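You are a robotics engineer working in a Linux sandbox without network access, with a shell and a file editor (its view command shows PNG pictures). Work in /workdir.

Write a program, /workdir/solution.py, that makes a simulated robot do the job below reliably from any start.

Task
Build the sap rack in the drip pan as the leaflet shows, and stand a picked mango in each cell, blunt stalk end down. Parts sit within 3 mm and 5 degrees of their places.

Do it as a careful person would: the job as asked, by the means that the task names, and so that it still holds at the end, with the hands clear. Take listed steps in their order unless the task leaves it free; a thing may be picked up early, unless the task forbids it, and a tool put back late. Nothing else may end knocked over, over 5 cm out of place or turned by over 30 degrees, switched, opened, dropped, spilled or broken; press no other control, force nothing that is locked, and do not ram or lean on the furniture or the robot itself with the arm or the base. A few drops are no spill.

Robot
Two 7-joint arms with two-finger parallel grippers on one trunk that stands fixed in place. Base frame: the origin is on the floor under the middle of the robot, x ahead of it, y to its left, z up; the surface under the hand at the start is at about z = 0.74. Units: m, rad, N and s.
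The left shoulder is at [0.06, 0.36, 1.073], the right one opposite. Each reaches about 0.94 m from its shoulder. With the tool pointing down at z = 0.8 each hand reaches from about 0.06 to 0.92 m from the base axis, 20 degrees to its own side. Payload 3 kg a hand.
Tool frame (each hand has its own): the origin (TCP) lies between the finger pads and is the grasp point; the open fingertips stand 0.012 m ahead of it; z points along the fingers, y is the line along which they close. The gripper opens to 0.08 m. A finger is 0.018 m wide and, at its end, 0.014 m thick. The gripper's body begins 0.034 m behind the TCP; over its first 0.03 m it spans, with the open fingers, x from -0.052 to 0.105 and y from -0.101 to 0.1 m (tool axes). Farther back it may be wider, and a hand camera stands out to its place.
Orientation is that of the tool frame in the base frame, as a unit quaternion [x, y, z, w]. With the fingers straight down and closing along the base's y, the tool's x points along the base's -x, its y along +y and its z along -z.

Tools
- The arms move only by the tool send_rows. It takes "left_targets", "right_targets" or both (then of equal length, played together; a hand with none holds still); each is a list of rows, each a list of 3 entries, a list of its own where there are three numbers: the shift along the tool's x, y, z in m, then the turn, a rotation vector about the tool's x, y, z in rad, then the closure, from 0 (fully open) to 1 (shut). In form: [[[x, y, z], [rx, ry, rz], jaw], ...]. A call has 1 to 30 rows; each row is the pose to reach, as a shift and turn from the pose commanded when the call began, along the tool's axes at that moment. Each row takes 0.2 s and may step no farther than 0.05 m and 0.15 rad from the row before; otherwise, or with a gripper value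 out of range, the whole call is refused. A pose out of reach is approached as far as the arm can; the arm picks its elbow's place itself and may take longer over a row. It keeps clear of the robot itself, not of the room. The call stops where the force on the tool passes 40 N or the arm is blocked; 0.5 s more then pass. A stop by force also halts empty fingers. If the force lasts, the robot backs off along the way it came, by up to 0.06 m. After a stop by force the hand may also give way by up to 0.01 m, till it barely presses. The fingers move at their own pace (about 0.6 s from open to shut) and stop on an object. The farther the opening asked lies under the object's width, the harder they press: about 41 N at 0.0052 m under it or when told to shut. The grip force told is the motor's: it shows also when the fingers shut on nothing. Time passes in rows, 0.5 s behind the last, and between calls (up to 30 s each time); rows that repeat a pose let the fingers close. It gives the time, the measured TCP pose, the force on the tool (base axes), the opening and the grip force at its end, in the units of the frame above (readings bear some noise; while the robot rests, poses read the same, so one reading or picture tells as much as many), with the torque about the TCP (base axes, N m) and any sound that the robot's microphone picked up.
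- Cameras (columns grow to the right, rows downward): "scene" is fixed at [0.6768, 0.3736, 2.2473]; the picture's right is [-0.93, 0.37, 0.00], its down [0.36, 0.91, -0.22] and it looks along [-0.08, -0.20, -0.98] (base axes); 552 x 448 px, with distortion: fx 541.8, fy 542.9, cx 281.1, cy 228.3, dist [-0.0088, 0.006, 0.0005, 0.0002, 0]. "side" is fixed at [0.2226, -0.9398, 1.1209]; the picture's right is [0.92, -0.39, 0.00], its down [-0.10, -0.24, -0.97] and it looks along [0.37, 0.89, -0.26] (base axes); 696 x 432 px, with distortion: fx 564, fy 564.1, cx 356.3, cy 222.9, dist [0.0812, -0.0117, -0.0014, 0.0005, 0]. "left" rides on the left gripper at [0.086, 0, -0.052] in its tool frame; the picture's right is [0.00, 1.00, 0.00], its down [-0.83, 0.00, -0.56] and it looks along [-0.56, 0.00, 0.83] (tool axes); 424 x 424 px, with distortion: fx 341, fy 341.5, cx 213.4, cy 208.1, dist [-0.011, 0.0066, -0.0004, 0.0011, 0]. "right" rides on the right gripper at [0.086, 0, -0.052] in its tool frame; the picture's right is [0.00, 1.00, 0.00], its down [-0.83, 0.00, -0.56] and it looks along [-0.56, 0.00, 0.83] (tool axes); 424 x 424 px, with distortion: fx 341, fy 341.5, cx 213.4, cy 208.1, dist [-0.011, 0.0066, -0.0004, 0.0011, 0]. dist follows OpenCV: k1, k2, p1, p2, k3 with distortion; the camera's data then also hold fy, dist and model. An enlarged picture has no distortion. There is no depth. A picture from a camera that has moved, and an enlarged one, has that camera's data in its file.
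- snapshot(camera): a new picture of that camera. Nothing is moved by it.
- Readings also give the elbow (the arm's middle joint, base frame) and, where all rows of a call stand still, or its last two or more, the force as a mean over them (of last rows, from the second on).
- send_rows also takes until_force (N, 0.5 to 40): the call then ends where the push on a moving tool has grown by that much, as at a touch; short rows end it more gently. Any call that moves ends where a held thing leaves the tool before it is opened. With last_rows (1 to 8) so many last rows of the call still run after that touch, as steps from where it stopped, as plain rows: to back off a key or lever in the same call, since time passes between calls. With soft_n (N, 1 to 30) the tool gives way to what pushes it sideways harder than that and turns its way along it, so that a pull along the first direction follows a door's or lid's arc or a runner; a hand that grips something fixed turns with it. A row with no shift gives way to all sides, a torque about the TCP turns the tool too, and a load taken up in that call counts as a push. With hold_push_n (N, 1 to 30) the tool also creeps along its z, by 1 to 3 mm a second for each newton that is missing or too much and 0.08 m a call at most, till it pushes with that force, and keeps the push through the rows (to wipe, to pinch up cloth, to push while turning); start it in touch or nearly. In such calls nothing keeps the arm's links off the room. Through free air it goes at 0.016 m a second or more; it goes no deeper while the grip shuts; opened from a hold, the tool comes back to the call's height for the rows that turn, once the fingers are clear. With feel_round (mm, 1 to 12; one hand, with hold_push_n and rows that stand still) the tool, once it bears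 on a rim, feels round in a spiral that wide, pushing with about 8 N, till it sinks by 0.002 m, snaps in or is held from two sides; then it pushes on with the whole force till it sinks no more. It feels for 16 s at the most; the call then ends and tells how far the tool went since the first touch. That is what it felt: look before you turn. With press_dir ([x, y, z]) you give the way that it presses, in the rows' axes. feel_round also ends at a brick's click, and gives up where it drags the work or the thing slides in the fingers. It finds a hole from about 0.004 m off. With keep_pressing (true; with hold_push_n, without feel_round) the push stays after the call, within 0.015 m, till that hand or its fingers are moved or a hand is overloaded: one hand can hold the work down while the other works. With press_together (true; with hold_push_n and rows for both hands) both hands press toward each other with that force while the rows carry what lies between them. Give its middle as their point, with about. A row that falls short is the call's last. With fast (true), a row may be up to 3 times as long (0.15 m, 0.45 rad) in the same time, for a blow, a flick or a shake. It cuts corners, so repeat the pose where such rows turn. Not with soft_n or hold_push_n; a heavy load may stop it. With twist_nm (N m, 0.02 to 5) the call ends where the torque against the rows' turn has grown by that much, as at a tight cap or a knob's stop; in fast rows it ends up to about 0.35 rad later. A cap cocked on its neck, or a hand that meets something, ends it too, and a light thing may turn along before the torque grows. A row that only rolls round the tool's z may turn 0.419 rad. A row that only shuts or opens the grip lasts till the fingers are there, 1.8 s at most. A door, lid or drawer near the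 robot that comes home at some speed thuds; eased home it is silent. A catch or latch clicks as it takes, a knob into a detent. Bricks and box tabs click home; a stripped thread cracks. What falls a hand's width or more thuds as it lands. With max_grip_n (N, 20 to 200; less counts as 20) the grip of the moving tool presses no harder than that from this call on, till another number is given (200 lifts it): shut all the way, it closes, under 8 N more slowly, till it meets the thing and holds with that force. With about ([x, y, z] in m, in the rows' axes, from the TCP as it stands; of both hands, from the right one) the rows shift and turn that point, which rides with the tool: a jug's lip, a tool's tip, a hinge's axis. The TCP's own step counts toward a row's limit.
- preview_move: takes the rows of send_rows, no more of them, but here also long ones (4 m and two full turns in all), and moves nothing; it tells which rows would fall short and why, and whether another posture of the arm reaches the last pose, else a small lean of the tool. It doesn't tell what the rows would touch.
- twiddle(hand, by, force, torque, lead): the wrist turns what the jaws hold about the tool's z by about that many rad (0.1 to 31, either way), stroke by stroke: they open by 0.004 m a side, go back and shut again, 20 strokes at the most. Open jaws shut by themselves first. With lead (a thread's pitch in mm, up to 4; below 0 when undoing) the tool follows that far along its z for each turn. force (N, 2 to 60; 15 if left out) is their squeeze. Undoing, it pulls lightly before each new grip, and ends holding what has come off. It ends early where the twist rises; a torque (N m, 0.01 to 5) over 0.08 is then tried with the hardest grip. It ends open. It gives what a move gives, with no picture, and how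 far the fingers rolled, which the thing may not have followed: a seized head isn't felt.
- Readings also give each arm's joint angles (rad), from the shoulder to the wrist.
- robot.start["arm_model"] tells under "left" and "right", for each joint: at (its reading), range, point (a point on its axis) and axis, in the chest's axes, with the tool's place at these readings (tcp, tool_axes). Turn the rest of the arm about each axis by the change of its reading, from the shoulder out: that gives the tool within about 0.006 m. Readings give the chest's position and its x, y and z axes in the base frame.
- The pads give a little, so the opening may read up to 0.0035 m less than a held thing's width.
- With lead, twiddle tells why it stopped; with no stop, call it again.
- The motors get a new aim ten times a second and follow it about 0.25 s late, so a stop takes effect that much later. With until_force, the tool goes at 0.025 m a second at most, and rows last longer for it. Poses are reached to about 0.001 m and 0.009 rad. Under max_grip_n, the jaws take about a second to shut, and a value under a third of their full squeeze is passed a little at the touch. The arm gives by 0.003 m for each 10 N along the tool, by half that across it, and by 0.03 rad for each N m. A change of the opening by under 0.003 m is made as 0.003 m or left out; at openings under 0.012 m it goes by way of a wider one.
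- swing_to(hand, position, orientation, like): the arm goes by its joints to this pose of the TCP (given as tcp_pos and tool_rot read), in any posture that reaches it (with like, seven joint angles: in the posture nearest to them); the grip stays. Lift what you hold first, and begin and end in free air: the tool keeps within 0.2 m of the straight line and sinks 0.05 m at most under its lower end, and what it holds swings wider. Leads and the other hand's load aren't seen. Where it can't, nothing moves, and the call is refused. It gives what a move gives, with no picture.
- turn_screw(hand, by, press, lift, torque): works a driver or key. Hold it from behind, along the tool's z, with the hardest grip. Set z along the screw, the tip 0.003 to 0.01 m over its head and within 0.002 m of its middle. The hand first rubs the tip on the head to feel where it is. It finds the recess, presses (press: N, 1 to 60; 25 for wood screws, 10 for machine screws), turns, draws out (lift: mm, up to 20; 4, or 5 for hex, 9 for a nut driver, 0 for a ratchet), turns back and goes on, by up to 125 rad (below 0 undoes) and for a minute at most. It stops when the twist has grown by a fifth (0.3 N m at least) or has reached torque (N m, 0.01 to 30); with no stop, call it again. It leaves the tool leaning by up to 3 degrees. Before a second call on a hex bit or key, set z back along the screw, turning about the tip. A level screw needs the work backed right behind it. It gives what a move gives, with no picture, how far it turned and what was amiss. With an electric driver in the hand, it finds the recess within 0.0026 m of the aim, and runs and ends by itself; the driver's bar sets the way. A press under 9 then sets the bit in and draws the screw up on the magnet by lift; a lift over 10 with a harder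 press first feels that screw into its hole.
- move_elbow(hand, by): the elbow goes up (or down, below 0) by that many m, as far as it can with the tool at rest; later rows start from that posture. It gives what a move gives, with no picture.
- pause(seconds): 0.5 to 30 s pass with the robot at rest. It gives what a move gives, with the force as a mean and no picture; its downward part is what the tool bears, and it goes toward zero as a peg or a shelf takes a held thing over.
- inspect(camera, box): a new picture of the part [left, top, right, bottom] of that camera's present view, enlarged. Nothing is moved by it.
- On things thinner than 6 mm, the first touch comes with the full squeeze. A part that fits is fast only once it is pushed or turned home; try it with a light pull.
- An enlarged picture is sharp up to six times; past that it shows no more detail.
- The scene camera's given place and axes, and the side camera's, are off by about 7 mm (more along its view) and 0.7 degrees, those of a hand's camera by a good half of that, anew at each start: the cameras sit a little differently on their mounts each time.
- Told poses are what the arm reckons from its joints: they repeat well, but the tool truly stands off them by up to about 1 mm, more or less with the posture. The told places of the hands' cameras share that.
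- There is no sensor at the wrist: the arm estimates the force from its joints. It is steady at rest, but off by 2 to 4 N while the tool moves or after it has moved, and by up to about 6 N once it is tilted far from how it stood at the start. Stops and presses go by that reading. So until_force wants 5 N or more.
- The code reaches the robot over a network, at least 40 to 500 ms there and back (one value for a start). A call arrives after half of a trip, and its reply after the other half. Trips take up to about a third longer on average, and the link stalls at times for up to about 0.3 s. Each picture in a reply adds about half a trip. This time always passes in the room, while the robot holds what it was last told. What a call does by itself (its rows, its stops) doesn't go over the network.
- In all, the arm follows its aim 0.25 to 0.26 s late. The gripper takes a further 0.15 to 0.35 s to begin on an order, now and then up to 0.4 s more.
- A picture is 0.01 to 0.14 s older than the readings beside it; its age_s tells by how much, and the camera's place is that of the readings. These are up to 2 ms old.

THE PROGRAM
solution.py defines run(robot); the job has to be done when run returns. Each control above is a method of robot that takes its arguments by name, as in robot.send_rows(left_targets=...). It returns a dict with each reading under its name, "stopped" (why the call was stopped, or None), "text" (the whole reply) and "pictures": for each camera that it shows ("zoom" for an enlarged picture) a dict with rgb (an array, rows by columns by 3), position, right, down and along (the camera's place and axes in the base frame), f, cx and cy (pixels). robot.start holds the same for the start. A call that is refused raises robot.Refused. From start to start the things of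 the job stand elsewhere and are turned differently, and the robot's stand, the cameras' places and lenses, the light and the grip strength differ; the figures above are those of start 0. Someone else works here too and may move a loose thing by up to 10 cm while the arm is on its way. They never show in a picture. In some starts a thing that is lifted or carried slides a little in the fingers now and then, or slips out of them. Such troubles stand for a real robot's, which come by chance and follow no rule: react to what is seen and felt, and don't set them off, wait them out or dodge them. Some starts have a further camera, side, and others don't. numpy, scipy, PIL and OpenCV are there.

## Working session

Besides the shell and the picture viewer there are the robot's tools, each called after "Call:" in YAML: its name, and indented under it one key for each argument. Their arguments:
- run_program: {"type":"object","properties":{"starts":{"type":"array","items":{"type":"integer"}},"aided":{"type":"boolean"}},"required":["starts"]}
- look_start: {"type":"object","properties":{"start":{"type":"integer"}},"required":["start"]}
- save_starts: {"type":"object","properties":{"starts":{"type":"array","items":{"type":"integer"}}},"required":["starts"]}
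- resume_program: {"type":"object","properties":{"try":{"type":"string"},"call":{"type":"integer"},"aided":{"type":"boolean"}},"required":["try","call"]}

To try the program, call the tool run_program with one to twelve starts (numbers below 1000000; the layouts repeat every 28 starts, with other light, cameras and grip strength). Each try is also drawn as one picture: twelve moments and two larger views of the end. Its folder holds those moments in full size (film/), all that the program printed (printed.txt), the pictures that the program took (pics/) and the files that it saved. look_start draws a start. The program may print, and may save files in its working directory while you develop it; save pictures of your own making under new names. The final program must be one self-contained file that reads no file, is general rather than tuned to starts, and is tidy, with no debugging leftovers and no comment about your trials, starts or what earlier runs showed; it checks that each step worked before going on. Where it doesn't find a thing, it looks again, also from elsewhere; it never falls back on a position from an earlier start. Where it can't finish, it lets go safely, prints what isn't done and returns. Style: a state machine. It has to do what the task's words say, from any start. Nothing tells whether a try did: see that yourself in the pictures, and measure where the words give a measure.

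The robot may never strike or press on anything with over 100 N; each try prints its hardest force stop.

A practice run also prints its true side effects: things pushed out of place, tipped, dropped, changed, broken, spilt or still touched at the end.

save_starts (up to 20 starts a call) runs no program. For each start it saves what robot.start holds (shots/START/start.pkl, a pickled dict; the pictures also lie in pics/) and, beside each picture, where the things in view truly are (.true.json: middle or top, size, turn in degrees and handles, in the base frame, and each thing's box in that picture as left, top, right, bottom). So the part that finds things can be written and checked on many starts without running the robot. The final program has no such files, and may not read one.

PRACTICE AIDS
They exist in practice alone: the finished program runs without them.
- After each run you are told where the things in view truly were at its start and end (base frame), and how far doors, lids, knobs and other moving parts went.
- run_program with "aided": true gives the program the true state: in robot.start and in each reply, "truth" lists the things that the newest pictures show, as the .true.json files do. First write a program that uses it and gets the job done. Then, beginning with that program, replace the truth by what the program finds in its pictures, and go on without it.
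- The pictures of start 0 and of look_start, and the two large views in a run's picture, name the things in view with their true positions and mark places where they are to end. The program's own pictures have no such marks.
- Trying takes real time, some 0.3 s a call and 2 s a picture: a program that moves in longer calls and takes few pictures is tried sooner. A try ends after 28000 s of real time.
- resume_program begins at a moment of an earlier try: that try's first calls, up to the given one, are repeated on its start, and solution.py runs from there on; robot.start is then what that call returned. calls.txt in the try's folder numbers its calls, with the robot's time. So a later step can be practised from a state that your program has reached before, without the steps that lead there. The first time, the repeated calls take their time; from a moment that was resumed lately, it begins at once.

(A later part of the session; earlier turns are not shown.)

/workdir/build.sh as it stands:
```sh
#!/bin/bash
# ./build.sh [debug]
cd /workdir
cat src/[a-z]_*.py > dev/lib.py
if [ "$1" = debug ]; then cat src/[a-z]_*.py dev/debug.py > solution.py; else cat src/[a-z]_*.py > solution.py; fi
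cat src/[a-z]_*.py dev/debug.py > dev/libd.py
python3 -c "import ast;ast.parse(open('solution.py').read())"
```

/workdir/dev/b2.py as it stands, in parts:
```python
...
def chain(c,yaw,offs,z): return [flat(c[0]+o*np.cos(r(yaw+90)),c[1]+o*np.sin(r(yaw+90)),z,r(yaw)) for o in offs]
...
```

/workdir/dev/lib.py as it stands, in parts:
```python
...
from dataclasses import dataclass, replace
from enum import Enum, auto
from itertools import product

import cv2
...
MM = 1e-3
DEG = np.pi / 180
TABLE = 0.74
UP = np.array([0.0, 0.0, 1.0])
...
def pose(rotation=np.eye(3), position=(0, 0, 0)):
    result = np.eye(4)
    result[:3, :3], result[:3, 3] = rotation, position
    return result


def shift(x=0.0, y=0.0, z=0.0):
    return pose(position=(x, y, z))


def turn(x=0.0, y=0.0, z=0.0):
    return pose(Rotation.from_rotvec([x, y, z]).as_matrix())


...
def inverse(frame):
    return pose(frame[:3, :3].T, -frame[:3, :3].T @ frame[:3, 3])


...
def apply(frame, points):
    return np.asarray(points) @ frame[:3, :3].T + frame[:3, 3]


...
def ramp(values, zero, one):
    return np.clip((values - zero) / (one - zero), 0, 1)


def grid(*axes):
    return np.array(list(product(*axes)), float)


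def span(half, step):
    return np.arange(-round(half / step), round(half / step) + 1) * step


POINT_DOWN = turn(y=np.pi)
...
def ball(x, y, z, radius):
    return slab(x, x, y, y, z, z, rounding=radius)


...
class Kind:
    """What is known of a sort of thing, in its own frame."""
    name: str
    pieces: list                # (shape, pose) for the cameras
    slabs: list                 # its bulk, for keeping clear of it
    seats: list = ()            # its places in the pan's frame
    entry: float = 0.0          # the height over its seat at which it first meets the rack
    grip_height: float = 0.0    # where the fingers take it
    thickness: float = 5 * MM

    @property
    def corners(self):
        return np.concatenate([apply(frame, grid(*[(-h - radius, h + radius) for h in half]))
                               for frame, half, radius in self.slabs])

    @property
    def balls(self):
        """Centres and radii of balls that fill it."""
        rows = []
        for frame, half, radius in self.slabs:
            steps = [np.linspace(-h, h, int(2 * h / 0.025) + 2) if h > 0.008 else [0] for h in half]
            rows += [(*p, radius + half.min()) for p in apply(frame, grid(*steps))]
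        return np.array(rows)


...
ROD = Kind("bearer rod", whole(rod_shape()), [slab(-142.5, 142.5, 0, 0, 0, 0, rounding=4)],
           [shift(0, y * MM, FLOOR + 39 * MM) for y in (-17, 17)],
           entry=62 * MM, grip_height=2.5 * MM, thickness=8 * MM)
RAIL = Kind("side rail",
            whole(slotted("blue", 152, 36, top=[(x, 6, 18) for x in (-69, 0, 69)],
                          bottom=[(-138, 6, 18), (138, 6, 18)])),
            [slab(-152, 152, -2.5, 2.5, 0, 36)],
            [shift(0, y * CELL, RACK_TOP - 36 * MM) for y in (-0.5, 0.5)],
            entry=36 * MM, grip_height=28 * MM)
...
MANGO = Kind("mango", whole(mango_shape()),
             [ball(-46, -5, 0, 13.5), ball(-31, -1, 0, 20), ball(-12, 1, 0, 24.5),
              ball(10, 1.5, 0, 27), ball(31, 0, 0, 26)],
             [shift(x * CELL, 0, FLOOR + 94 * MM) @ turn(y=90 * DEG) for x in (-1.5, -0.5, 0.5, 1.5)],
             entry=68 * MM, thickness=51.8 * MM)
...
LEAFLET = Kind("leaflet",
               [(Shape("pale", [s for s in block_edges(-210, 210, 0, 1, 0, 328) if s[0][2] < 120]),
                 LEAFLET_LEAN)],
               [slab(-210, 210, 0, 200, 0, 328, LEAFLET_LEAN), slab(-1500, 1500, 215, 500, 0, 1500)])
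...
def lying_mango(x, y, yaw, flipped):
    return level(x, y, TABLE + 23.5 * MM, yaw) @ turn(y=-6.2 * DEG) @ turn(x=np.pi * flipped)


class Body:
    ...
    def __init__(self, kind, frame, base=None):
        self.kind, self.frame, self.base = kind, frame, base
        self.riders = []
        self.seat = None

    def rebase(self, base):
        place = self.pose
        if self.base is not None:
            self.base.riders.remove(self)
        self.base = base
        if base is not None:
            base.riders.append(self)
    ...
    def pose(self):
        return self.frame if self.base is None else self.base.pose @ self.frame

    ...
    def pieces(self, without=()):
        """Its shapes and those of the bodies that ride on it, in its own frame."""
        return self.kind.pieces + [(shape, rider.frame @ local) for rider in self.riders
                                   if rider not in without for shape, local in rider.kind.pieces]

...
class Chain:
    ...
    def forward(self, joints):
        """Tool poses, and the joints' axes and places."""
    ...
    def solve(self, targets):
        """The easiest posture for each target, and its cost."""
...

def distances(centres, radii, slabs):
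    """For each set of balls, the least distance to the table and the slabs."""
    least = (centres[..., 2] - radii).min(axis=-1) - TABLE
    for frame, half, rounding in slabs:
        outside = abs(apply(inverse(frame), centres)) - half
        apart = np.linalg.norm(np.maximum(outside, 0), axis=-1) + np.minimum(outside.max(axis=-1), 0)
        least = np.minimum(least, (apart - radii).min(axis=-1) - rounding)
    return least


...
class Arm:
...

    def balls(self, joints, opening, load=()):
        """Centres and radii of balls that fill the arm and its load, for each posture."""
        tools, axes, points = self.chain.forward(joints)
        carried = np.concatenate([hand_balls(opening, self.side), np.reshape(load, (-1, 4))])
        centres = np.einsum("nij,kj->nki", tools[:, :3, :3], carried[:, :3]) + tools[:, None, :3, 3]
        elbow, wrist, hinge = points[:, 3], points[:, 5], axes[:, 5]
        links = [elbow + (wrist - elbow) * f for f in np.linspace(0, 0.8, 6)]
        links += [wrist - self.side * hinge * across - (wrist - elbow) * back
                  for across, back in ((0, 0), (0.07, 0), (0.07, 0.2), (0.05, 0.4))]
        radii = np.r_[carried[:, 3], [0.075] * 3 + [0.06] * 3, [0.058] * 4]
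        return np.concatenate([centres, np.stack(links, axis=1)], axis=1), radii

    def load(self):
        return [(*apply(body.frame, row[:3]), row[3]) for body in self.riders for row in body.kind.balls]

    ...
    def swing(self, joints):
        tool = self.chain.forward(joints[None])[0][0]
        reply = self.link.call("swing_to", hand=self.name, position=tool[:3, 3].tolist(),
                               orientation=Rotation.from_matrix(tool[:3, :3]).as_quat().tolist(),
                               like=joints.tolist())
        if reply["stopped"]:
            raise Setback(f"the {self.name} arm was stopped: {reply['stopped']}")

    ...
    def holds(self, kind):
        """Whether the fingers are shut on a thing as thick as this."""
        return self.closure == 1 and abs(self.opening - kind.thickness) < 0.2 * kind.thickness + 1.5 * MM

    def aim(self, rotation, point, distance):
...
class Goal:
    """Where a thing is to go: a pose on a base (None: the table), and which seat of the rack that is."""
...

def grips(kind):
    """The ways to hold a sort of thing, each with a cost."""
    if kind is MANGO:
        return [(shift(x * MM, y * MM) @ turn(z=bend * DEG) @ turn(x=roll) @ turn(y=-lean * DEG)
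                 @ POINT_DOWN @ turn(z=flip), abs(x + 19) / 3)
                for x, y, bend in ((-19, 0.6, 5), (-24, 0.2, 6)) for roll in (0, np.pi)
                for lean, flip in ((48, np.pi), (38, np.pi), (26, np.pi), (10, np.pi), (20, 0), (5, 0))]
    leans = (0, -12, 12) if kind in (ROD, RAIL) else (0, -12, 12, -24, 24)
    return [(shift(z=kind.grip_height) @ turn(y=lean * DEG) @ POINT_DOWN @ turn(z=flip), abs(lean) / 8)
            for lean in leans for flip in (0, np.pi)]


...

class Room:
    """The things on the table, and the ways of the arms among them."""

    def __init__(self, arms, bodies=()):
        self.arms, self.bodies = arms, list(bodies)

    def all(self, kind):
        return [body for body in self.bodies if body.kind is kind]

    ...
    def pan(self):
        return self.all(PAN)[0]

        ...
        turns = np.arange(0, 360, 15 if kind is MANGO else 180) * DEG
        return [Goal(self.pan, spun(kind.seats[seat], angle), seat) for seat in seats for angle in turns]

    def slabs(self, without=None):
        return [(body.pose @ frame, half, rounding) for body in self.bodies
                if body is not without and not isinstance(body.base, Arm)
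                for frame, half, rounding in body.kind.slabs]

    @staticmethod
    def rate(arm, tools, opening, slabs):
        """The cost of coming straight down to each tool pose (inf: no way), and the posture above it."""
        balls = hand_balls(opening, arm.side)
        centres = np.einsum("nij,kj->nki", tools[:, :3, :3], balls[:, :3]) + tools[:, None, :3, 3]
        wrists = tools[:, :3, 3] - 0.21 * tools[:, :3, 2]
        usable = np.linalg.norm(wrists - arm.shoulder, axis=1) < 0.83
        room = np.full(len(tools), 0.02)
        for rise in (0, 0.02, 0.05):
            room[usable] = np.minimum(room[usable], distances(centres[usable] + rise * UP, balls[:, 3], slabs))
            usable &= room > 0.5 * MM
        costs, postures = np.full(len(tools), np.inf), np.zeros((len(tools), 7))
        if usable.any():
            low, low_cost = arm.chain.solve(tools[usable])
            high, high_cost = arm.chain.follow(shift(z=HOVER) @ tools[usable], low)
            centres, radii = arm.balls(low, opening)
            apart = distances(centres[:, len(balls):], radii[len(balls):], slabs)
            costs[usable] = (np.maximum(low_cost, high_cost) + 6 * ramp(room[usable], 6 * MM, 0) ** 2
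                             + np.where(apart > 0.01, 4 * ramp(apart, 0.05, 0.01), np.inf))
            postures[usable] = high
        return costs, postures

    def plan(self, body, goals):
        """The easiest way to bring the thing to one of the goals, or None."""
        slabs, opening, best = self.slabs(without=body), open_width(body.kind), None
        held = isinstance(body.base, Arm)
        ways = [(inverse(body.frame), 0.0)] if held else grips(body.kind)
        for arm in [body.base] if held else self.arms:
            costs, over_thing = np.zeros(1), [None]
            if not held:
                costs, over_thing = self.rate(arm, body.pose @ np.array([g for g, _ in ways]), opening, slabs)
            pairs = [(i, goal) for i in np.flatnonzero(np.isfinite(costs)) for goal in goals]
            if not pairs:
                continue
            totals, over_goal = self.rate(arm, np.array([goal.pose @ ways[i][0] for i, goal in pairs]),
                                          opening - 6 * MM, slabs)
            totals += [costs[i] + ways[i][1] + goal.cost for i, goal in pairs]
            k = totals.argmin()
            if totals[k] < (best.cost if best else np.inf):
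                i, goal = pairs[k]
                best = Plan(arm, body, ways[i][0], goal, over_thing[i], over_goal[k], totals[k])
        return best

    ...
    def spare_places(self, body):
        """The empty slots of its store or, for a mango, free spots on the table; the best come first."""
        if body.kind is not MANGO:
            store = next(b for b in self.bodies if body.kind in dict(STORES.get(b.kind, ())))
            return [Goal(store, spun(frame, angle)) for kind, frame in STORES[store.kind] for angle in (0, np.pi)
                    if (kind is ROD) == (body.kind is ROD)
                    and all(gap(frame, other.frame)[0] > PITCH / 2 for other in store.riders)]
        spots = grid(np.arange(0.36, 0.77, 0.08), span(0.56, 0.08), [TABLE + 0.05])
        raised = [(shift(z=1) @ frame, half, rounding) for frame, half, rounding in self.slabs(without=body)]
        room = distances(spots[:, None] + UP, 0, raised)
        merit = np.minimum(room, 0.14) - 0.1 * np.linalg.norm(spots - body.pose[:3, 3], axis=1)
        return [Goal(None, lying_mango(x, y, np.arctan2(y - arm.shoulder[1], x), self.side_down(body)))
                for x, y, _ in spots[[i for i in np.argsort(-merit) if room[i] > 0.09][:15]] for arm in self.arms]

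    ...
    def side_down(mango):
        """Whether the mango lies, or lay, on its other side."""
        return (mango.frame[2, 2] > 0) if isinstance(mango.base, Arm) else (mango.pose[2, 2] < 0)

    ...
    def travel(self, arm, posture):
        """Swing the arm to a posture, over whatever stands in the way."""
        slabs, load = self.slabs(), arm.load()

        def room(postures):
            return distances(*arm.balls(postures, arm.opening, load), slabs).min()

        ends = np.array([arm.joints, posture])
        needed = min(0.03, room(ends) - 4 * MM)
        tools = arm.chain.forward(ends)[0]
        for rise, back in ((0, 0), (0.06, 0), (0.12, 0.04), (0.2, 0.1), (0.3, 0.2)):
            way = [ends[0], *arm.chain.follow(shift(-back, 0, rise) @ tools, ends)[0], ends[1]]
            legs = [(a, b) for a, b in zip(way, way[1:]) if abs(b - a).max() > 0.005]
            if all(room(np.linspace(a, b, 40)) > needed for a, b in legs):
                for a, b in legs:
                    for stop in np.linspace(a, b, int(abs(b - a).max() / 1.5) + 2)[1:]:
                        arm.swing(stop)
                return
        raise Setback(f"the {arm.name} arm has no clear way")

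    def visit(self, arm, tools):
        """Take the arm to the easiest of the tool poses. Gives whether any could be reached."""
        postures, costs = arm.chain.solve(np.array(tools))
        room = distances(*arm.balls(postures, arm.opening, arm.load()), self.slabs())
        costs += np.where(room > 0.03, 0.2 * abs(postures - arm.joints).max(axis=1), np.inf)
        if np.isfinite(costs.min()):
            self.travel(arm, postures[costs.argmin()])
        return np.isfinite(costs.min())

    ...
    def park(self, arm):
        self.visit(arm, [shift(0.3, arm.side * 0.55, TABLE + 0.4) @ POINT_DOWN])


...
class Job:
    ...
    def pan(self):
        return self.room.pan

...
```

View /workdir/dev/m.png

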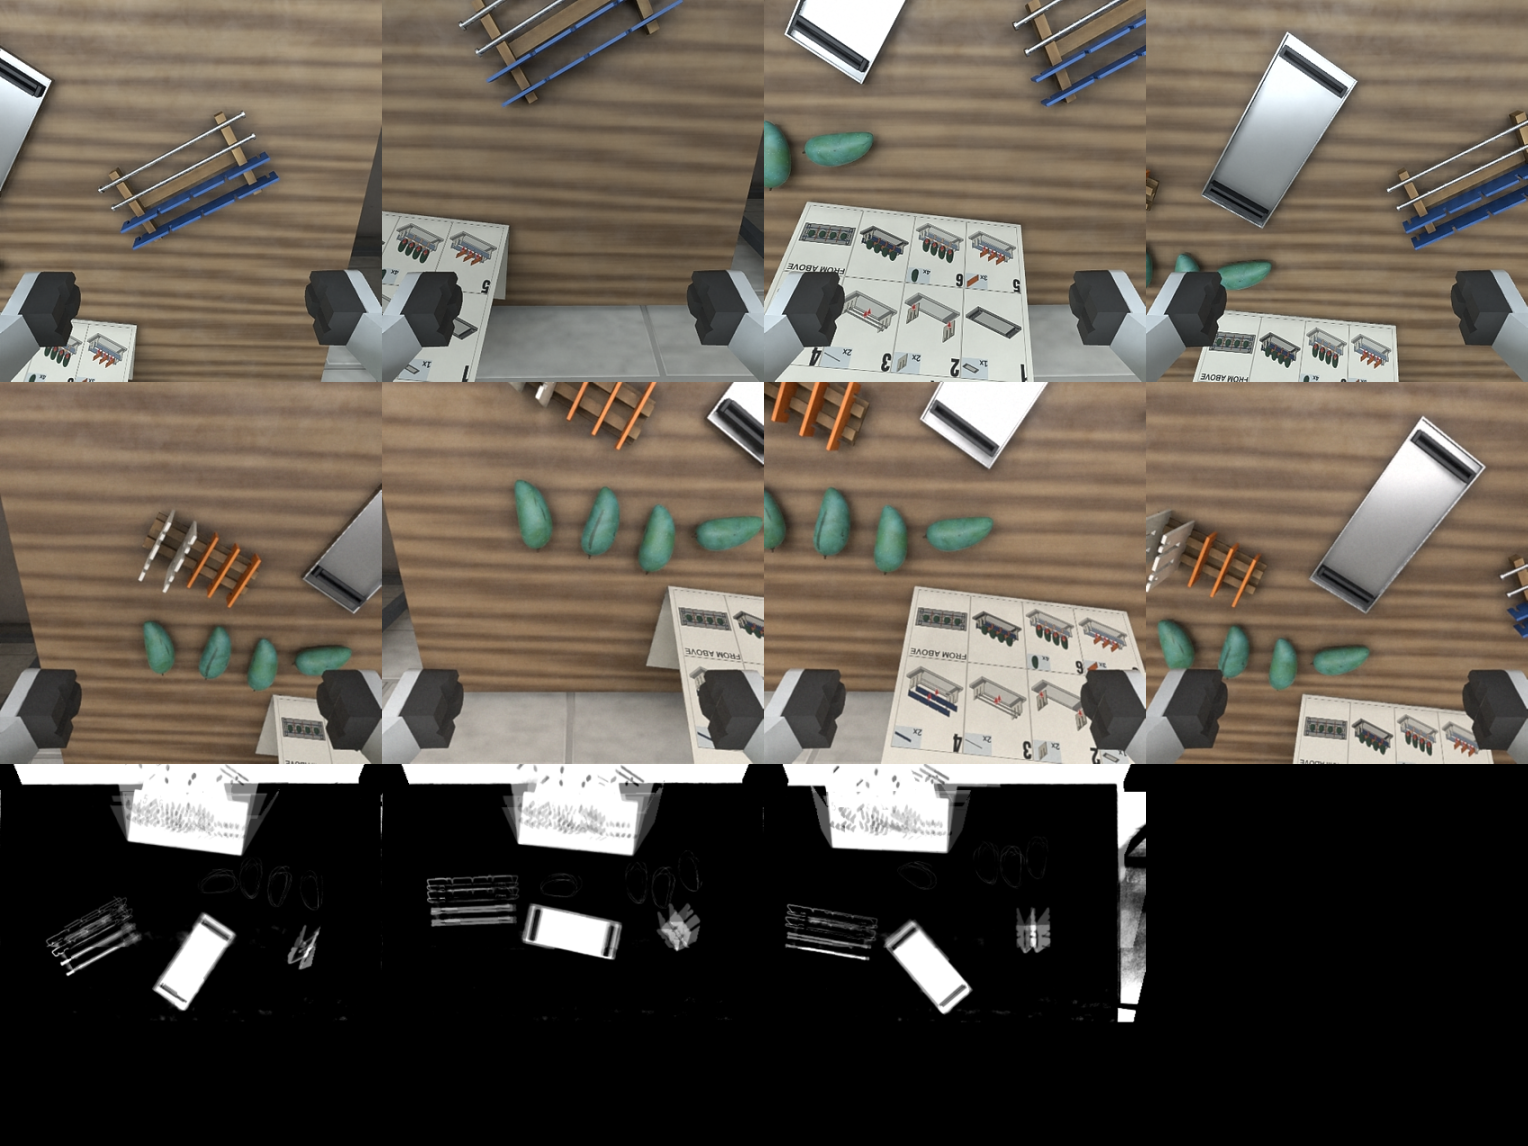

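```bash
cd /workdir && python3 - <<'E'
p='src/e_room.py'; s=open(p).read()
a=s.index('def grips(kind):'); b=s.index('class Room:')
s=s[:a]+'''def girth(kind, grip):
    """Where the faces that the pads meet lie along the tool's y."""
    if kind is not MANGO:
        return -kind.thickness / 2, kind.thickness / 2
    x, y, z = apply(inverse(grip), MANGO.pieces[0][0].points).T
    between = y[(abs(x) < 9 * MM) & (z > -7 * MM) & (z < 9 * MM)]
    return between.min(), between.max()


def mango_grip(x, lean, flip, under, yaw=0, roll=0):
    grip = (shift(x * MM) @ turn(z=5 * DEG) @ turn(x=under) @ turn(z=yaw * DEG) @ turn(x=roll * DEG)
            @ shift(z=0.3 * abs(roll) * MM) @ turn(y=-lean * DEG) @ POINT_DOWN @ turn(z=flip))
    return grip @ shift(y=np.mean(girth(MANGO, grip)))


@cache
def grips(kind, slanted=False):
    """The ways to hold a sort of thing, each with a cost. Slanted grips only serve to move it aside."""
    halves = (0, np.pi)
    if kind is not MANGO:
        leans = (0, -12, 12) if kind in (ROD, RAIL) else (0, -12, 12, -24, 24)
        return [(shift(z=kind.grip_height) @ turn(y=lean * DEG) @ POINT_DOWN @ turn(z=flip), abs(lean) / 8)
                for lean, flip in product(leans, halves)]
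    if slanted:
        return [(mango_grip(x, lean, flip, under, yaw, roll), abs(x) / 15 + abs(yaw) / 8 + abs(roll) / 6)
                for x, lean, flip, under, yaw, roll in product(
                    (0, -16), (-20, 0, 20, 38), halves, halves, (0, -12, 12, -24, 24), (0, -10, 10, -18, 18))]
    stances = ((48, np.pi), (38, np.pi), (26, np.pi), (10, np.pi), (20, 0), (5, 0))
    return [(mango_grip(x, lean, flip, under), abs(x + 19) / 3)
            for x, (lean, flip), under in product((-19, -24), stances, halves)]


def open_width(kind):
    """How far the fingers open to go round a thing."""
    return kind.thickness + (14 if kind is MANGO else 10) * MM


'''+s[b:]
s=s.replace('''    def slabs(self, without=None):
        return [(body.pose @ frame, half, rounding) for body in self.bodies
                if body is not without and not isinstance(body.base, Arm)
                for frame, half, rounding in body.kind.slabs]
''','''    def slabs(self, without=None):
        return [(body.pose @ frame, half, rounding) for body in self.bodies
                if body is not without and not isinstance(body.base, Arm)
                for frame, half, rounding in body.kind.slabs]

    def other(self, arm):
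        return next(other for other in self.arms if other is not arm)
''')
s=s.replace('''    @staticmethod
    def rate(arm, tools, opening, slabs):''','''    def rate(self, arm, tools, opening, slabs):''')
s=s.replace('''            apart = distances(centres[:, len(balls):], radii[len(balls):], slabs)
            costs[usable] = (np.maximum(low_cost, high_cost) + 6''','''            apart = np.min([distances(centres[:, len(balls):], radii[len(balls):], slabs),
                            distances(centres, radii, self.other(arm).parked, floor=0),
                            distances(*arm.balls(high, opening), self.other(arm).parked)], axis=0)
            costs[usable] = (np.maximum(low_cost, high_cost) + arm.reluctance(high) + 6''')
s=s.replace(''' + 6 * ramp(room[usable], 6 * MM, 0) ** 2
''','''
                             + 6 * ramp(room[usable], 6 * MM, 0) ** 2
''')
s=s.replace('''ways = [(inverse(body.frame), 0.0)] if held else grips(body.kind)''','''ways = [(inverse(body.frame), 0.0)] if held else grips(body.kind, slanted=goals[0].base is None)''')
a=s.index('        spots = grid('); b=s.index('    @staticmethod\n    def side_down')
s=s[:a]+'''        back = self.all(LEAFLET)[0].pose[0, 3]
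        spots = grid(back - np.arange(0.16, 0.5, 0.08), self.pan.pose[1, 3] + span(0.48, 0.08), [TABLE + 0.05])
        room = distances(spots[:, None], 0, self.slabs(without=body), floor=0)
        merit = np.minimum(room, 0.14) - 0.1 * np.linalg.norm(spots - body.pose[:3, 3], axis=1)
        return [Goal(None, lying_mango(x, y, np.arctan2(y - arm.shoulder[1], x), self.side_down(body)))
                for x, y, _ in spots[[i for i in np.argsort(-merit) if room[i] > 0.09][:15]] for arm in self.arms]

'''+s[b:]
s=s.replace('''        slabs, load = self.slabs(), arm.load()
''','''        slabs, load = self.slabs(), arm.load()
''')
s=s.replace('''        room = distances(*arm.balls(postures, arm.opening, arm.load()), self.slabs())
        costs += np.where(room > 0.03, 0.2 * abs(postures - arm.joints).max(axis=1), np.inf)''','''        room = distances(*arm.balls(postures, arm.opening, arm.load()), self.slabs() + self.other(arm).parked)
        costs += arm.reluctance(postures) + np.where(room > 0.03, 0.2 * abs(postures - arm.joints).max(axis=1), np.inf)''')
s=s.replace('''        self.visit(arm, [shift(0.3, arm.side * 0.55, TABLE + 0.4) @ POINT_DOWN])''','''        self.travel(arm, arm.rest)''')
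open(p,'w').write(s)

p='src/a_head.py'; s=open(p).read()
s=s.replace("from enum import Enum, auto\n","from enum import Enum, auto\nfrom functools import cache\n")
open(p,'w').write(s)

p='src/d_arm.py'; s=open(p).read()
s=s.replace('''def distances(centres, radii, slabs):
    """For each set of balls, the least distance to the table and the slabs."""
    least = (centres[..., 2] - radii).min(axis=-1) - TABLE''','''def distances(centres, radii, slabs, floor=TABLE):
    """For each set of balls, the least distance to the table and the slabs."""
    least = (centres[..., 2] - radii).min(axis=-1) - floor''')
s=s.replace('''        self.riders = []

    def read(''','''        self.riders = []
        self.refused = []
        self.rest = self.chain.solve((shift(0.3, self.side * 0.58, TABLE + 0.44) @ POINT_DOWN)[None])[0][0]
        (tool,), _, (points,) = self.chain.forward(self.rest[None])
        self.parked = [ball(*point / MM, radius) for point, radius in (
            (self.shoulder, 205), (self.shoulder - 0.2 * UP, 150), (points[3], 150),
            (points[5], 130), (tool[:3, 3] + 0.06 * UP, 130))]

    def read(''')
s=s.replace('''    def load(self):''','''    def reluctance(self, postures):
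        """A cost for postures like those that the robot has refused to take."""
        return sum(20 * (abs(postures - joints).max(axis=1) < 0.3) for joints in self.refused)

    def load(self):''')
s=s.replace('''        """Whether the fingers are shut on a thing as thick as this."""
        return self.closure == 1 and abs(self.opening - kind.thickness) < 0.2 * kind.thickness + 1.5 * MM
''','''        """Whether the fingers press on a thing as thick as this."""
        return self.squeeze > 1.5 and abs(self.opening - kind.thickness) < 0.2 * kind.thickness + 1.5 * MM
''')
s=s.replace('''    def balls(self, joints, opening, load=()):''','''    @property
    def squeeze(self):
        return float(self.read("grip_force"))

    def balls(self, joints, opening, load=()):''')
open(p,'w').write(s)

p='src/e_room.py'; s=open(p).read()
s=s.replace('''                for a, b in legs:
                    for stop in np.linspace(a, b, int(abs(b - a).max() / 1.5) + 2)[1:]:
                        arm.swing(stop)
                return
''','''                for a, b in legs:
                    for stop in np.linspace(a, b, int(abs(b - a).max() / 1.5) + 2)[1:]:
                        arm.swing(stop)
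                arm.refused.pop()
                return
''').replace('''        tools = arm.chain.forward(ends)[0]
''','''        tools = arm.chain.forward(ends)[0]
        arm.refused.append(posture)
''')
open(p,'w').write(s)
E
./build.sh debug; cat > dev/t7.py <<'E'
from lib import *
for x,lean in((-13,20),(-22,10),(-22,17),(-8,10),(-19,10),(-19,48),(-24,26)):
    g=mango_grip(x,lean,np.pi,0); print(x,lean,np.round(np.array(girth(MANGO,g))/MM,1),round(np.diff(girth(MANGO,g))[0]/MM,1),np.round(g[:3,3]/MM,1))
for a in ((-16,38,np.pi,0,24,10),(0,0,0,0,0,18),(0,20,0,0,12,10)):
    g=mango_grip(*a); print(a,round(np.diff(girth(MANGO,g))[0]/MM,1))
E
python3 dev/t7.py
```

```text
-13 20 [-26.9  26.9] 53.8 [-13.    0.4  -0. ]
-22 10 [-25.6  25.6] 51.3 [-22.   0.  -0.]
-22 17 [-25.6  25.6] 51.3 [-22.   0.  -0.]
-8 10 [-27.3  27.3] 54.6 [-8.1  0.6 -0. ]
-19 10 [-26.  26.] 52.1 [-19.   0.  -0.]
-19 48 [-26.3  26.3] 52.6 [-19.    0.1  -0. ]
-24 26 [-25.3  25.3] 50.7 [-24.   -0.1   0. ]
(-16, 38, 3.141592653589793, 0, 24, 10) 61.8
(0, 0, 0, 0, 0, 18) 55.2
(0, 20, 0, 0, 12, 10) 60.6
```

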